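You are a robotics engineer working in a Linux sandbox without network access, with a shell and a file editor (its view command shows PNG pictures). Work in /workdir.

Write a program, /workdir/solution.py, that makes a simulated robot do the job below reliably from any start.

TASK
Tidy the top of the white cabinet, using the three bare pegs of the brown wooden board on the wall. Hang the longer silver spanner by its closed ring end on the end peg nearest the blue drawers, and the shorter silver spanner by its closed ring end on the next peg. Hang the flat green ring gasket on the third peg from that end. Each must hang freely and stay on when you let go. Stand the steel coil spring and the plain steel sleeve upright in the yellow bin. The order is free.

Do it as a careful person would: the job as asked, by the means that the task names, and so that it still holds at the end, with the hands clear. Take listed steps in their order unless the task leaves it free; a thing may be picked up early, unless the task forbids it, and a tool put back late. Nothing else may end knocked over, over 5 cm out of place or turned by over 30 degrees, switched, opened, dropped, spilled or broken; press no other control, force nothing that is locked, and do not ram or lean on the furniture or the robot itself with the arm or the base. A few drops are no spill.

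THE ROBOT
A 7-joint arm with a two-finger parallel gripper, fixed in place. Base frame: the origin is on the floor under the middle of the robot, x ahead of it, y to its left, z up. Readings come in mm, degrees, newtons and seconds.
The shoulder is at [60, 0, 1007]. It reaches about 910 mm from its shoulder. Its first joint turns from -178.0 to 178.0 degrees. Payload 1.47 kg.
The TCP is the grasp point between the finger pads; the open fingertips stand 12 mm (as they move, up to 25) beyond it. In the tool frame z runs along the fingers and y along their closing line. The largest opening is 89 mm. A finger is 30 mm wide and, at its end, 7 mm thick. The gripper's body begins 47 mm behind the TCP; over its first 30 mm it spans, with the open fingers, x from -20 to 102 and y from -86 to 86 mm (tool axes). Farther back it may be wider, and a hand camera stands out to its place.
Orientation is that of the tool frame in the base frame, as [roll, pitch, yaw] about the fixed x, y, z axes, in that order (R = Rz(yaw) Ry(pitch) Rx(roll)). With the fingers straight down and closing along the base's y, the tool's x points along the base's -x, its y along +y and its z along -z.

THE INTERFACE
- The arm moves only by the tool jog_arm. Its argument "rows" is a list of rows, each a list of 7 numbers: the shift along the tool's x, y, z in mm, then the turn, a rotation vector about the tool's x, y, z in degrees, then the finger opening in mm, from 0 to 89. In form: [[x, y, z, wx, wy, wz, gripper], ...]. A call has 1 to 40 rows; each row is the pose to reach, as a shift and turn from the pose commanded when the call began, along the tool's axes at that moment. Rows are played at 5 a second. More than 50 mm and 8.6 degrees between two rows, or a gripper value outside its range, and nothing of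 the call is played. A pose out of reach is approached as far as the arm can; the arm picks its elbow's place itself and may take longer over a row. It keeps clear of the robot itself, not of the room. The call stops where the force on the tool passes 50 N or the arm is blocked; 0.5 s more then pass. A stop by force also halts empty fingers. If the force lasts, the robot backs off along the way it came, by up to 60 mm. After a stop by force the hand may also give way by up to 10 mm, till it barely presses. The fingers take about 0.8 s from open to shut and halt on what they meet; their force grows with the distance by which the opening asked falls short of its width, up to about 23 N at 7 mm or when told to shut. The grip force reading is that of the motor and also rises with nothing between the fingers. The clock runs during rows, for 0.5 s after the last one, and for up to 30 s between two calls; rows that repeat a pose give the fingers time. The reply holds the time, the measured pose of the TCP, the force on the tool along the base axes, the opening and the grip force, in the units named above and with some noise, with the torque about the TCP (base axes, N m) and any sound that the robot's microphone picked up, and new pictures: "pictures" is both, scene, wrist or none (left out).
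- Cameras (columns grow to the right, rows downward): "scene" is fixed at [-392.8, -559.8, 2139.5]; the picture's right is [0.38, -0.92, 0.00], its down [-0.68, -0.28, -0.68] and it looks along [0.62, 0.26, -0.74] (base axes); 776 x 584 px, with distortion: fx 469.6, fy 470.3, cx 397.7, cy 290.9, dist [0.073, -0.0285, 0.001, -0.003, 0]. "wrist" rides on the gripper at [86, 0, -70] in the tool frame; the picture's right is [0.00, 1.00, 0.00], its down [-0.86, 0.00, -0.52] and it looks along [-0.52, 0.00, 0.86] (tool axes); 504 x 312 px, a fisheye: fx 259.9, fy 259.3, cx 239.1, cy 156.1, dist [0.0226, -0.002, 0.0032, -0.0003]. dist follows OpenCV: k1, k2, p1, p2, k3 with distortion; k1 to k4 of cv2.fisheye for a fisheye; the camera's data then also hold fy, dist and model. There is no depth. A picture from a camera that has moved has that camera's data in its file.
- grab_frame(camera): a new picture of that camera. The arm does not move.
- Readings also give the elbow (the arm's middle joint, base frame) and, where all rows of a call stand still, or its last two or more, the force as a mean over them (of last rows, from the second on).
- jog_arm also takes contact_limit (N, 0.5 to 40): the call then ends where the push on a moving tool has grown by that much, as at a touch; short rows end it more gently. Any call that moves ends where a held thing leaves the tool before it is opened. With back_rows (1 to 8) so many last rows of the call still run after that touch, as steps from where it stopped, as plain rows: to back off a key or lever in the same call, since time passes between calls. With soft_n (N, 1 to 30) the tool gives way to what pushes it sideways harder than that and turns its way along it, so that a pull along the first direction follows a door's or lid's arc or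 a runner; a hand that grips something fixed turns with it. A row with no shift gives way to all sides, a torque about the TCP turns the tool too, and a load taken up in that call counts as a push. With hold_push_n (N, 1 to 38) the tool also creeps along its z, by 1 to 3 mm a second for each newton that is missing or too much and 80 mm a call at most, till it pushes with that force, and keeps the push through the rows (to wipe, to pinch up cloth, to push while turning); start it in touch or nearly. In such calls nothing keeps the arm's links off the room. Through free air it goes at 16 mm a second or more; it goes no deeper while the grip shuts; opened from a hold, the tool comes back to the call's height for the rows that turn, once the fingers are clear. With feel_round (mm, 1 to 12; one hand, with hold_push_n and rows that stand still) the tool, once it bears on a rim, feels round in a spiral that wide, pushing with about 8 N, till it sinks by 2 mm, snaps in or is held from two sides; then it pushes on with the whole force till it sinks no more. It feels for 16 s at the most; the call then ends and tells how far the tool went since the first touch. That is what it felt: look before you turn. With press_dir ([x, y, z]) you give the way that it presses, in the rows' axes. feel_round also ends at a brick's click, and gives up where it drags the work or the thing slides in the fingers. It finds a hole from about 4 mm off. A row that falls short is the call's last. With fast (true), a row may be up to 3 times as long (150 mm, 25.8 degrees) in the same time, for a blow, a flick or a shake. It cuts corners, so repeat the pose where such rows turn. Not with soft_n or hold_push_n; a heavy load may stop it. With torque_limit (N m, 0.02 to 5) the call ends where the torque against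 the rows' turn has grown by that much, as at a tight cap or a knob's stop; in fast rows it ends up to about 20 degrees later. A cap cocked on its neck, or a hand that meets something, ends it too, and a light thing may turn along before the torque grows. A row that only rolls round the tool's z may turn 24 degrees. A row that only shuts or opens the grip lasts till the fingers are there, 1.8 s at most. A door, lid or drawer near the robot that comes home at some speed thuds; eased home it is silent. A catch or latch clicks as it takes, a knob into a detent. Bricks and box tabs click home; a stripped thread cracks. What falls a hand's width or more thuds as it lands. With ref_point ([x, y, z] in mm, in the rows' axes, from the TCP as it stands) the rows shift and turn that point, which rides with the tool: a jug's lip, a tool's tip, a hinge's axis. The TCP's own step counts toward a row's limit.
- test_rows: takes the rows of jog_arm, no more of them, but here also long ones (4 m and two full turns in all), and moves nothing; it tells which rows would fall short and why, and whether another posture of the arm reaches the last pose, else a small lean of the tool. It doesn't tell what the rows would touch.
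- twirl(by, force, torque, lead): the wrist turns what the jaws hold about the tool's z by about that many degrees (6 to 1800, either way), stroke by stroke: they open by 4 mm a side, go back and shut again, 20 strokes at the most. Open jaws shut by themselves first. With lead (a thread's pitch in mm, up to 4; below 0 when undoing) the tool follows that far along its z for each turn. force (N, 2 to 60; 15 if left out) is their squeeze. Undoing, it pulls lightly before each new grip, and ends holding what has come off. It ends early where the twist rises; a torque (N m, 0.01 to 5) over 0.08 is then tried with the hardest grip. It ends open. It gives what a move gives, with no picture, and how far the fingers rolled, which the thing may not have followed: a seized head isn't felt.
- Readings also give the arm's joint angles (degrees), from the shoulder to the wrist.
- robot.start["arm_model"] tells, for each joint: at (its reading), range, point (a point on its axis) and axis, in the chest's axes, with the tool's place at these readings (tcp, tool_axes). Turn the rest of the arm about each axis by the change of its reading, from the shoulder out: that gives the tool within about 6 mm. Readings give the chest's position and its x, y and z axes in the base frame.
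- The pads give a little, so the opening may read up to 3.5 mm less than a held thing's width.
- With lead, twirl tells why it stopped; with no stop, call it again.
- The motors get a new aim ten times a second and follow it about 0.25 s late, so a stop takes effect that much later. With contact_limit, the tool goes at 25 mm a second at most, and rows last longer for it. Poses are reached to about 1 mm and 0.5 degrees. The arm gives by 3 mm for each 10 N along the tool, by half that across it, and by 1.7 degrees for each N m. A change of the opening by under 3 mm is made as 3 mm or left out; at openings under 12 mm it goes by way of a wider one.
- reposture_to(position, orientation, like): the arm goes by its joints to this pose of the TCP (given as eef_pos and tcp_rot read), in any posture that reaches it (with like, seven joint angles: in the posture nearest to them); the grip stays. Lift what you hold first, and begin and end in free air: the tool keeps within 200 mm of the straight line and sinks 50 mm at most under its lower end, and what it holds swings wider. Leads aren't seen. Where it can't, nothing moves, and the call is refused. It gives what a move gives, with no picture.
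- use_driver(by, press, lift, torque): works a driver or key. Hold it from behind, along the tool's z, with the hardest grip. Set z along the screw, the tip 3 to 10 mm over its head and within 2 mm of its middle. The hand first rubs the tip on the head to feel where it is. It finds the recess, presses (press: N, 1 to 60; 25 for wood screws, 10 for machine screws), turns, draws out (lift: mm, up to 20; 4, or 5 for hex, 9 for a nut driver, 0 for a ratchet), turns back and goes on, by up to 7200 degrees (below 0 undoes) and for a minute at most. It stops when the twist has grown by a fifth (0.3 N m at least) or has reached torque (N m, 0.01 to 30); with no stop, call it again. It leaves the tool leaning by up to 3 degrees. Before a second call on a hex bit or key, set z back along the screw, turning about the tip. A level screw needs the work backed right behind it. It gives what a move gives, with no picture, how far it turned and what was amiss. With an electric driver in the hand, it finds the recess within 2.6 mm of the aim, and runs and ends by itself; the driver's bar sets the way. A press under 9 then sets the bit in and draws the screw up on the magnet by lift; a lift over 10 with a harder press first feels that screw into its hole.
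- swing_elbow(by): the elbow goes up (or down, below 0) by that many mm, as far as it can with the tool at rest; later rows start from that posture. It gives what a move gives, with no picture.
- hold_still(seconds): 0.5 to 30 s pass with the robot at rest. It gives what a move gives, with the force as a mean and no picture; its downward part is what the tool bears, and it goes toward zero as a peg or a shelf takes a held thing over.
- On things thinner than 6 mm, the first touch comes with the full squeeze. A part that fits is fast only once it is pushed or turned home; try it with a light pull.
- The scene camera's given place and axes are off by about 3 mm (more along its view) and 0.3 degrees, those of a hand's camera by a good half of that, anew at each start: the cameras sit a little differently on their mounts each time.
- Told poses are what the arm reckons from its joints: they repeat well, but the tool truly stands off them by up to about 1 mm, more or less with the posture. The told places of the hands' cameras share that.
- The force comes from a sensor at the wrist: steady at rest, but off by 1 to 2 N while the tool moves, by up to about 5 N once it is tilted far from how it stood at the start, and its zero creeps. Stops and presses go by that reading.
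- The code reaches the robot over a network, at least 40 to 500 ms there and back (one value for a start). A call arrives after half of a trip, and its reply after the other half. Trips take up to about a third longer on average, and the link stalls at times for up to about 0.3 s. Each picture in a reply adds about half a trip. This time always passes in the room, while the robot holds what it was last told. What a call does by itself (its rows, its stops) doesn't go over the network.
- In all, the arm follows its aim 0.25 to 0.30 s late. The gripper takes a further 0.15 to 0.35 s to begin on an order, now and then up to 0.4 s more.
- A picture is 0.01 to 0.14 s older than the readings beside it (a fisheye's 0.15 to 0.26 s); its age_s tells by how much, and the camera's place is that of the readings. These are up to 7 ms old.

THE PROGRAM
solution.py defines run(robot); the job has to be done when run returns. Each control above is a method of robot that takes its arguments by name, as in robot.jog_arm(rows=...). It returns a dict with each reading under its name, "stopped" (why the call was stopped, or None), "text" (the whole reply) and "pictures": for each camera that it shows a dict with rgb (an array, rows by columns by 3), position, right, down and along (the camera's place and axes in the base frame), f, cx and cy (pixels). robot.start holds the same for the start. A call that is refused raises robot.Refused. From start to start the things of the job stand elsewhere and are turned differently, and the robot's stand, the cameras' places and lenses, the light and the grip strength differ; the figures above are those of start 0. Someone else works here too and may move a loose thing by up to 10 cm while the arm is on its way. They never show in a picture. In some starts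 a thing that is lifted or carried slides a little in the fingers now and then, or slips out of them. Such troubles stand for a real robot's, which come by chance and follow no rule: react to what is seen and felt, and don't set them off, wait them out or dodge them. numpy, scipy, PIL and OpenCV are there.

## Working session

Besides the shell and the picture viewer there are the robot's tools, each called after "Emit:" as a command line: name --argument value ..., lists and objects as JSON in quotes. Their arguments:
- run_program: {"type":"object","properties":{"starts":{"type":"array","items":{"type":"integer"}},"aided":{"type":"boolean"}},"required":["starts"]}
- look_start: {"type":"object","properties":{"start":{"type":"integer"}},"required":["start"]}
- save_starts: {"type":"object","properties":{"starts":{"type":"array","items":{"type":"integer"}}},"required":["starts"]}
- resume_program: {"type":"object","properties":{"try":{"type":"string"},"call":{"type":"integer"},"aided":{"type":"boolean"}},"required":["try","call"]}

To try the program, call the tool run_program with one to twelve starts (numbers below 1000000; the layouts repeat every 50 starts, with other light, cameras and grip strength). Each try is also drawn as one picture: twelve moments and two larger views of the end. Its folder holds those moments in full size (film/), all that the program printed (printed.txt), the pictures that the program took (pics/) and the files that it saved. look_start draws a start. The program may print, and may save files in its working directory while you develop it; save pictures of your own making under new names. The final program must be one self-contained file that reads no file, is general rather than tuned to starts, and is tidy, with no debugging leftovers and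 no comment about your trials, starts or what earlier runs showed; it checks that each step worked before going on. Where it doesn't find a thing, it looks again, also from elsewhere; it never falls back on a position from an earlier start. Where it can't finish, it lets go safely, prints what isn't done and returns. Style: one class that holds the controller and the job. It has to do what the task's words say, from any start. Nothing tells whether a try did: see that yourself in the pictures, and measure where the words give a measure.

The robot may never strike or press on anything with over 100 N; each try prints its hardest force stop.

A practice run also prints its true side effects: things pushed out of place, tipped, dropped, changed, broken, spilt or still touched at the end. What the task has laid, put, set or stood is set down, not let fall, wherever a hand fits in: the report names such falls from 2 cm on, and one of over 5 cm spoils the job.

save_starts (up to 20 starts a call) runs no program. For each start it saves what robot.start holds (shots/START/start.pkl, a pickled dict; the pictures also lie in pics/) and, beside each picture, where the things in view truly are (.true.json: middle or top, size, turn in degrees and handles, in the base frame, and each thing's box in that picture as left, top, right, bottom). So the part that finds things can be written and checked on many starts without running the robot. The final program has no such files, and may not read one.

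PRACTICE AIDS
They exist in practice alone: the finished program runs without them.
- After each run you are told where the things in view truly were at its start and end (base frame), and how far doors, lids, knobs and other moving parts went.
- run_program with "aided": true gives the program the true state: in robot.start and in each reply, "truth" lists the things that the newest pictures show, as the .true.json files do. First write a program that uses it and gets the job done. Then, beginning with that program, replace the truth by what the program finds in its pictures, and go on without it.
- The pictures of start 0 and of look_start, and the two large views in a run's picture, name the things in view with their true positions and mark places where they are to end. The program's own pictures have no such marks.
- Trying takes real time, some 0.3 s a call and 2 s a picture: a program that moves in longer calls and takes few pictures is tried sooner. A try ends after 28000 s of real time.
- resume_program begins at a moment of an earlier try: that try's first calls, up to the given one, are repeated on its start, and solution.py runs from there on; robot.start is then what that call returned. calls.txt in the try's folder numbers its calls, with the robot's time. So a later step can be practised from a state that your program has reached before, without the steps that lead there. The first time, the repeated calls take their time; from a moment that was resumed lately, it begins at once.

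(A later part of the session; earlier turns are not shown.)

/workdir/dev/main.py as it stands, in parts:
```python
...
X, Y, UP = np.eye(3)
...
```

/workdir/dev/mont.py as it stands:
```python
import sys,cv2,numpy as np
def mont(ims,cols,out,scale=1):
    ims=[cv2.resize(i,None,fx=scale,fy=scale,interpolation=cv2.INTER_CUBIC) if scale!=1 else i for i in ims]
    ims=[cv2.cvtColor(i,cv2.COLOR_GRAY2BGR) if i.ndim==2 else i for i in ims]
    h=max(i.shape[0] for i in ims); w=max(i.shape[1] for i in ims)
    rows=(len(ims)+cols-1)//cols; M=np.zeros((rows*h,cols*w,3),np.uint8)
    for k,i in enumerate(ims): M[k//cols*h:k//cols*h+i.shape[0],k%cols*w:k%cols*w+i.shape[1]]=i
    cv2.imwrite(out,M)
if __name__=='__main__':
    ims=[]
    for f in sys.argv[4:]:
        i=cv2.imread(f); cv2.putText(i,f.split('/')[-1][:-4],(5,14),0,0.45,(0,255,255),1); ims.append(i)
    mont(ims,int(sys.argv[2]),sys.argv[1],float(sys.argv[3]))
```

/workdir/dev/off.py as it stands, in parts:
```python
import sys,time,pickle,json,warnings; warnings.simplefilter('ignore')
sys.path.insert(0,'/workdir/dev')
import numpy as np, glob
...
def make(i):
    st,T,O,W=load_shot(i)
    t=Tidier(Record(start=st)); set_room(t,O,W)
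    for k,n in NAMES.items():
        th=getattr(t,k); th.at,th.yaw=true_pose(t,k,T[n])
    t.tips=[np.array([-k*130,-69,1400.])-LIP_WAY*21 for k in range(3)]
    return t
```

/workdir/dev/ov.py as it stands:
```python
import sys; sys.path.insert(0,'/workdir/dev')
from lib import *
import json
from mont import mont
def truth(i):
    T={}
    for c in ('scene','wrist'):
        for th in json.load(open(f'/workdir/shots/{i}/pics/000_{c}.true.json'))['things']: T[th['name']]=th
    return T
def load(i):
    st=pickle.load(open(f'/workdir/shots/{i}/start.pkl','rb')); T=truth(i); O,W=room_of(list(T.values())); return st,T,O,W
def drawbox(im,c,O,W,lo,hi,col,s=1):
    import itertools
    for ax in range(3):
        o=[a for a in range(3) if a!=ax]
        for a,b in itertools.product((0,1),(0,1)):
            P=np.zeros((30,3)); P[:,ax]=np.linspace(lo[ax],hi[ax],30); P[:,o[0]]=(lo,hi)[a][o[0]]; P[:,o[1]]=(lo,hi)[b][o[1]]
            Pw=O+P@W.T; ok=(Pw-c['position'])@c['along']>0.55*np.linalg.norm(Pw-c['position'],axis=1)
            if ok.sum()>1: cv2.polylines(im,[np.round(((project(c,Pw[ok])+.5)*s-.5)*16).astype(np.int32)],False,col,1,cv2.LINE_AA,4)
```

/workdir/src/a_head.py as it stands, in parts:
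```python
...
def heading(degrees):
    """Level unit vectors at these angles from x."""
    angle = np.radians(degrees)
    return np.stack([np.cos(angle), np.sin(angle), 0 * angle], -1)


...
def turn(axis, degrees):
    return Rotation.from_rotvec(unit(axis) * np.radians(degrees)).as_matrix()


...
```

View /workdir/start0/pics/000_scene.png

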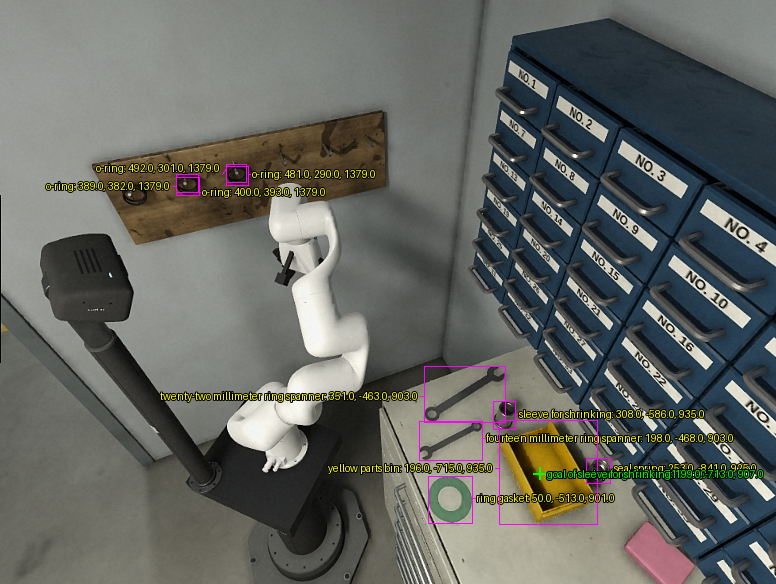

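```bash
cd /workdir && ls runs/005_start3 runs/005_start3/pics | head -80; python - <<'E'
import pickle
L=pickle.load(open('runs/005_start3/log.pkl','rb'))
for tag,r in L[:12]: print(tag,list(r.keys()))
st=pickle.load(open('shots/0/start.pkl','rb')); print(st.keys()); print({k:(v if k!='rgb' else v.shape) for k,v in st['pictures']['wrist'].items()})
import json
print(json.dumps(json.load(open('shots/0/pics/000_scene.true.json')))[:5000])
E
```

```text
runs/005_start3:
calls.txt
film
film.png
log.pkl
pics
printed.txt
solution.py

runs/005_start3/pics:
000_scene.json
000_scene.png
000_wrist.json
000_wrist.png
009_wrist.json
009_wrist.png
011_wrist.json
011_wrist.png
016_wrist.json
016_wrist.png
019_wrist.json
019_wrist.png
020_scene.json
020_scene.png
022_wrist.json
022_wrist.png
029_wrist.json
029_wrist.png
031_wrist.json
031_wrist.png
036_wrist.json
036_wrist.png
038_wrist.json
038_wrist.png
039_scene.json
039_scene.png
041_wrist.json
041_wrist.png
049_wrist.json
049_wrist.png
051_wrist.json
051_wrist.png
056_wrist.json
056_wrist.png
059_wrist.json
059_wrist.png
060_scene.json
060_scene.png
063_wrist.json
063_wrist.png
repost ['stopped', 'text', 'time', 'eef_pos', 'tcp_rot', 'force', 'wrist_torque', 'gripper_width', 'finger_force', 'joint angles', 'elbow', 'chest position', 'chest axes', 'truth', 'pictures']
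repost ['stopped', 'text', 'time', 'eef_pos', 'tcp_rot', 'force', 'wrist_torque', 'gripper_width', 'finger_force', 'joint angles', 'elbow', 'chest position', 'chest axes', 'truth', 'pictures']
repost ['stopped', 'text', 'time', 'eef_pos', 'tcp_rot', 'force', 'wrist_torque', 'gripper_width', 'finger_force', 'joint angles', 'elbow', 'chest position', 'chest axes', 'truth', 'pictures']
repost ['stopped', 'text', 'time', 'eef_pos', 'tcp_rot', 'force', 'wrist_torque', 'gripper_width', 'finger_force', 'joint angles', 'elbow', 'chest position', 'chest axes', 'truth', 'pictures']
repost ['stopped', 'text', 'time', 'eef_pos', 'tcp_rot', 'force', 'wrist_torque', 'gripper_width', 'finger_force', 'joint angles', 'elbow', 'chest position', 'chest axes', 'truth', 'pictures']
pre ['stopped', 'text', 'time', 'eef_pos', 'tcp_rot', 'force', 'wrist_torque', 'gripper_width', 'finger_force', 'joint angles', 'elbow', 'chest position', 'chest axes', 'truth', 'pictures', 'taken']
go ['stopped', 'text', 'time', 'eef_pos', 'tcp_rot', 'force', 'mean force', 'wrist_torque', 'gripper_width', 'finger_force', 'joint angles', 'elbow', "joints allow a turn about the tool's z of", 'chest position', 'chest axes', 'truth', 'pictures']
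low ['stopped', 'text', 'time', 'eef_pos', 'tcp_rot', 'force', 'mean force', 'wrist_torque', 'gripper_width', 'finger_force', 'joint angles', 'elbow', "joints allow a turn about the tool's z of", 'chest position', 'chest axes', 'truth', 'pictures', 'taken']
go ['stopped', 'text', 'time', 'eef_pos', 'tcp_rot', 'force', 'wrist_torque', 'gripper_width', 'finger_force', 'joint angles', 'elbow', "joints allow a turn about the tool's z of", 'chest position', 'chest axes', 'stopped in row 6', 'truth', 'pictures']
go ['stopped', 'text', 'time', 'eef_pos', 'tcp_rot', 'force', 'mean force', 'wrist_torque', 'gripper_width', 'finger_force', 'joint angles', 'elbow', "joints allow a turn about the tool's z of", 'chest position', 'chest axes', 'truth', 'pictures']
go ['stopped', 'text', 'time', 'eef_pos', 'tcp_rot', 'force', 'mean force', 'wrist_torque', 'gripper_width', 'finger_force', 'joint angles', 'elbow', "joints allow a turn about the tool's z of", 'chest position', 'chest axes', 'truth', 'pictures']
shut ['stopped', 'text', 'time', 'eef_pos', 'tcp_rot', 'force', 'mean force', 'wrist_torque', 'gripper_width', 'finger_force', 'joint angles', 'elbow', "joints allow a turn about the tool's z of", 'chest position', 'chest axes', 'truth', 'pictures', 'taken']
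dict_keys(['stopped', 'text', 'time', 'eef_pos', 'tcp_rot', 'force', 'wrist_torque', 'gripper_width', 'finger_force', 'joint angles', 'elbow', 'chest position', 'chest axes', 'pictures', 'arm_model'])
{'position': array([ 241.3,    8.1, 1300. ]), 'right': array([ 0.0015,  1.    , -0.0013]), 'down': array([ 8.563e-01, -6.000e-04,  5.164e-01]), 'along': array([ 0.5164, -0.0019, -0.8563]), 'f': 259.9, 'cx': 239.1, 'cy': 156.1, 'fy': 259.3, 'dist': array([ 0.0226, -0.002 ,  0.0032, -0.0003]), 'model': 'fisheye', 'age_s': 0.178, 'rgb': (312, 504, 3)}
{"time_s": 0.0, "things": [{"name": "twenty-two millimeter ring spanner", "centre": [351.0, -463.0, 903.0], "size": [289.0, 51.0, 7.0], "yaw": -34.0, "tilt": 0, "foot_top_z": [900.0, 907.0], "box": [424, 366, 505, 422]}, {"name": "seal ring board sixth peg", "top": [756.0, 13.0, 1404.0], "size": [56.0, 8.0], "yaw": -135.0}, {"name": "fourteen millimeter ring spanner", "centre": [198.0, -468.0, 903.0], "size": [196.0, 35.0, 6.0], "yaw": 140.0, "tilt": 0, "foot_top_z": [900.0, 906.0], "box": [419, 421, 482, 460]}, {"name": "seal ring board fifth peg", "top": [664.0, 105.0, 1404.0], "size": [56.0, 8.0], "yaw": -135.0}, {"name": "ring gasket", "centre": [50.0, -513.0, 901.0], "size": [110.0, 110.0, 3.0], "yaw": -41.0, "tilt": 0, "foot_top_z": [900.0, 903.0], "box": [428, 476, 472, 523]}, {"name": "seal ring board fourth peg", "top": [572.0, 197.0, 1404.0], "size": [56.0, 8.0], "yaw": -135.0}, {"name": "seal spring", "centre": [253.0, -841.0, 925.0], "size": [44.0, 44.0, 50.0], "yaw": 80.0, "tilt": 0, "foot_top_z": [900.0, 950.0], "box": [586, 458, 610, 483]}, {"name": "yellow parts bin", "centre": [196.0, -715.0, 935.0], "size": [140.0, 208.0, 70.0], "yaw": 130.0, "tilt": 0, "foot_top_z": [900.0, 970.0], "box": [499, 420, 597, 524]},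 {"name": "sleeve for shrinking", "centre": [308.0, -586.0, 935.0], "size": [52.0, 52.0, 70.0], "yaw": -101.0, "tilt": 0, "foot_top_z": [900.0, 970.0], "box": [493, 401, 515, 429]}, {"name": "o-ring", "centre": [481.0, 290.0, 1379.0], "size": [55.0, 55.0, 5.0], "yaw": 135.0, "tilt": 90, "foot_top_z": [1351.0, 1407.0], "box": [226, 166, 248, 185]}, {"name": "o-ring", "centre": [492.0, 301.0, 1379.0], "size": [55.0, 55.0, 5.0], "yaw": 135.0, "tilt": 90, "foot_top_z": [1351.0, 1407.0], "box": [226, 164, 246, 182]}, {"name": "o-ring", "centre": [389.0, 382.0, 1379.0], "size": [55.0, 55.0, 5.0], "yaw": 135.0, "tilt": 90, "foot_top_z": [1351.0, 1407.0], "box": [176, 177, 199, 195]}, {"name": "o-ring", "centre": [400.0, 393.0, 1379.0], "size": [55.0, 55.0, 5.0], "yaw": 135.0, "tilt": 90, "foot_top_z": [1351.0, 1407.0], "box": [176, 174, 198, 192]}]}
```

```bash
cd /workdir && python dev/mont.py /tmp/m.png 3 1 runs/005_start3/pics/{009,011,016,019,029,036,049,051,063}_wrist.png; ls runs/003_start3/pics runs/004_start3/pics | grep png | tr '\n' ' '; python dev/mont.py /tmp/m2.png 3 0.7 shots/{1,2,4,8,11,14,19,22,25}/pics/000_scene.png
```

```text
000_scene.png 000_wrist.png 000_scene.png 000_wrist.png 002_scene.png 002_wrist.png 003_scene.png 003_wrist.png 004_wrist.png 005_wrist.png 006_wrist.png 008_scene.png 008_wrist.png 009_scene.png 009_wrist.png 011_scene.png 011_wrist.png 012_scene.png 013_scene.png 013_wrist.png 014_scene.png 014_wrist.png 015_scene.png 015_wrist.png 016_scene.png 016_wrist.png 017_scene.png 017_wrist.png 018_scene.png 018_wrist.png 019_scene.png 019_wrist.png 020_scene.png 020_wrist.png 
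```

View /tmp/m.png

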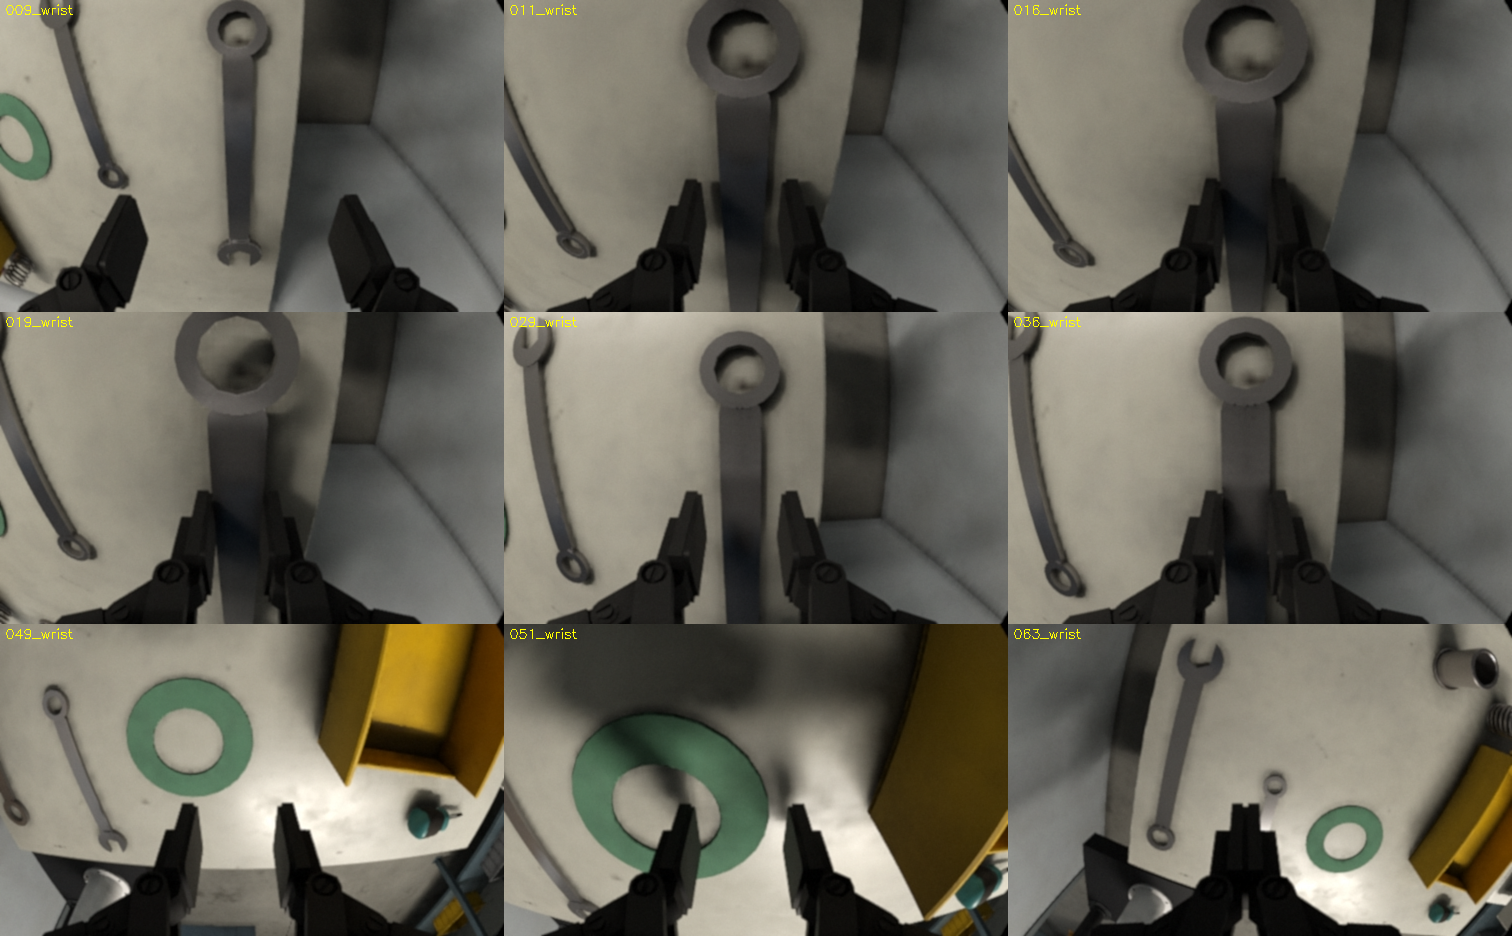

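View /tmp/m2.png

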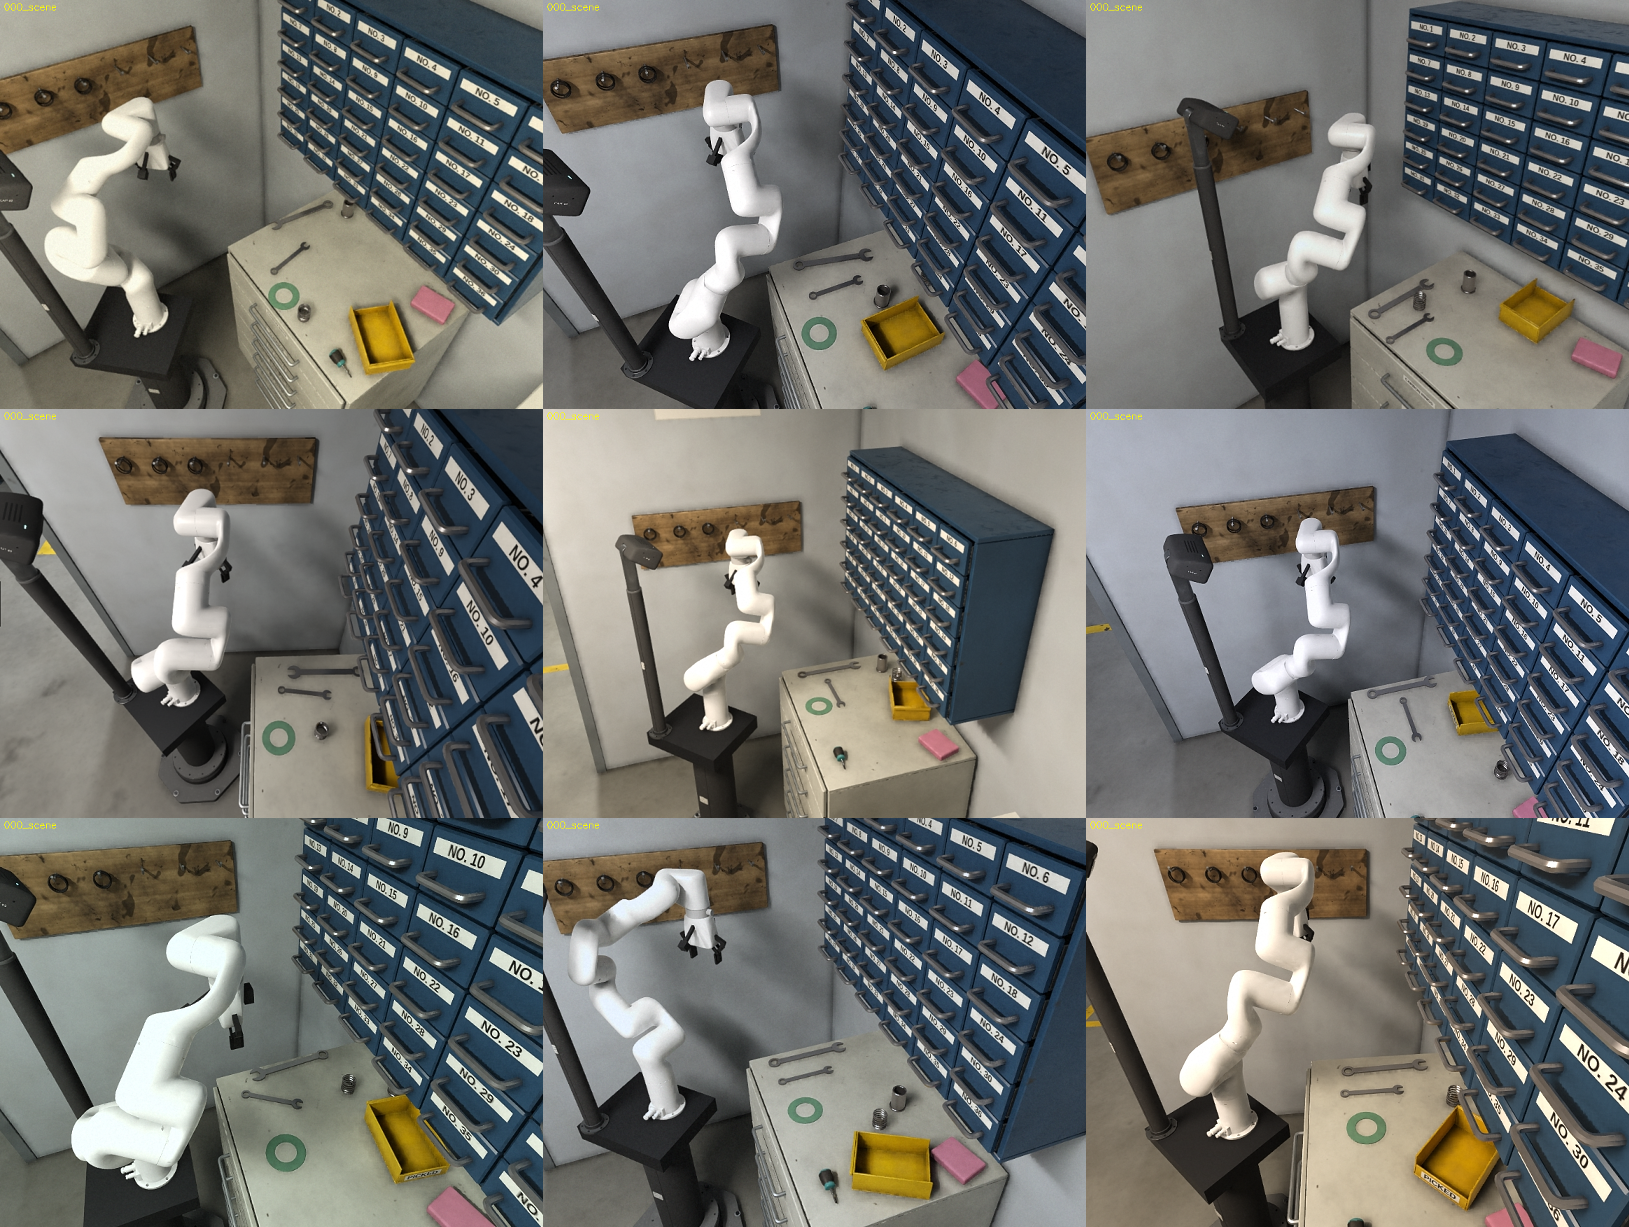

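```bash
cd /workdir && cat > dev/plotlay.py <<'E'
import sys; sys.path.insert(0,'/workdir/dev')
from off import *
from mont import mont
def draw(t,label='',S=0.36):
    im=np.full((330,370,3),255,np.uint8)
    def px(p): return tuple(np.round([(p[0]+600)*S,(-p[1]-400)*S]).astype(int))
    cv2.rectangle(im,px((-188,-590)),px((362,-1290)),(200,200,200),1)
    cv2.line(im,px((138,-458)),px((138,-1300)),(255,120,0),1)
    sh=t.base_at+t.base_axes@t.pivots[0]; cv2.circle(im,px(sh),5,(0,0,0),-1)
    b=t.bin; A=turn(UP,b.yaw)
    c=[b.at+A@(x,y,0) for x,y in((100,70),(-100,70),(-100,-70),(100,-70))]
    cv2.polylines(im,[np.array([px(p) for p in c])],False,(0,160,220),2); cv2.line(im,px(c[0]),px(c[3]),(0,160,220),1)
    for th,col in((t.sleeve,(0,0,0)),(t.spring,(0,0,255))): cv2.circle(im,px(th.at),int(22*S),col,-1)
    cv2.circle(im,px(t.gasket.at),int(43*S),(0,160,0),8)
    for th in(t.long,t.short):
        cv2.circle(im,px(th.at),int(th.outer*S),(90,90,90),2); cv2.line(im,px(th.at),px(th.at-heading(th.yaw)*th.span),(90,90,90),3)
    cv2.putText(im,label,(5,15),0,0.5,(0,0,0),1)
    return im
if __name__=='__main__':
    mont([draw(make(i),str(i)) for i in range(30)],6,'/tmp/m.png',0.85)
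E
python dev/plotlay.py
```

```text
(no output)
```

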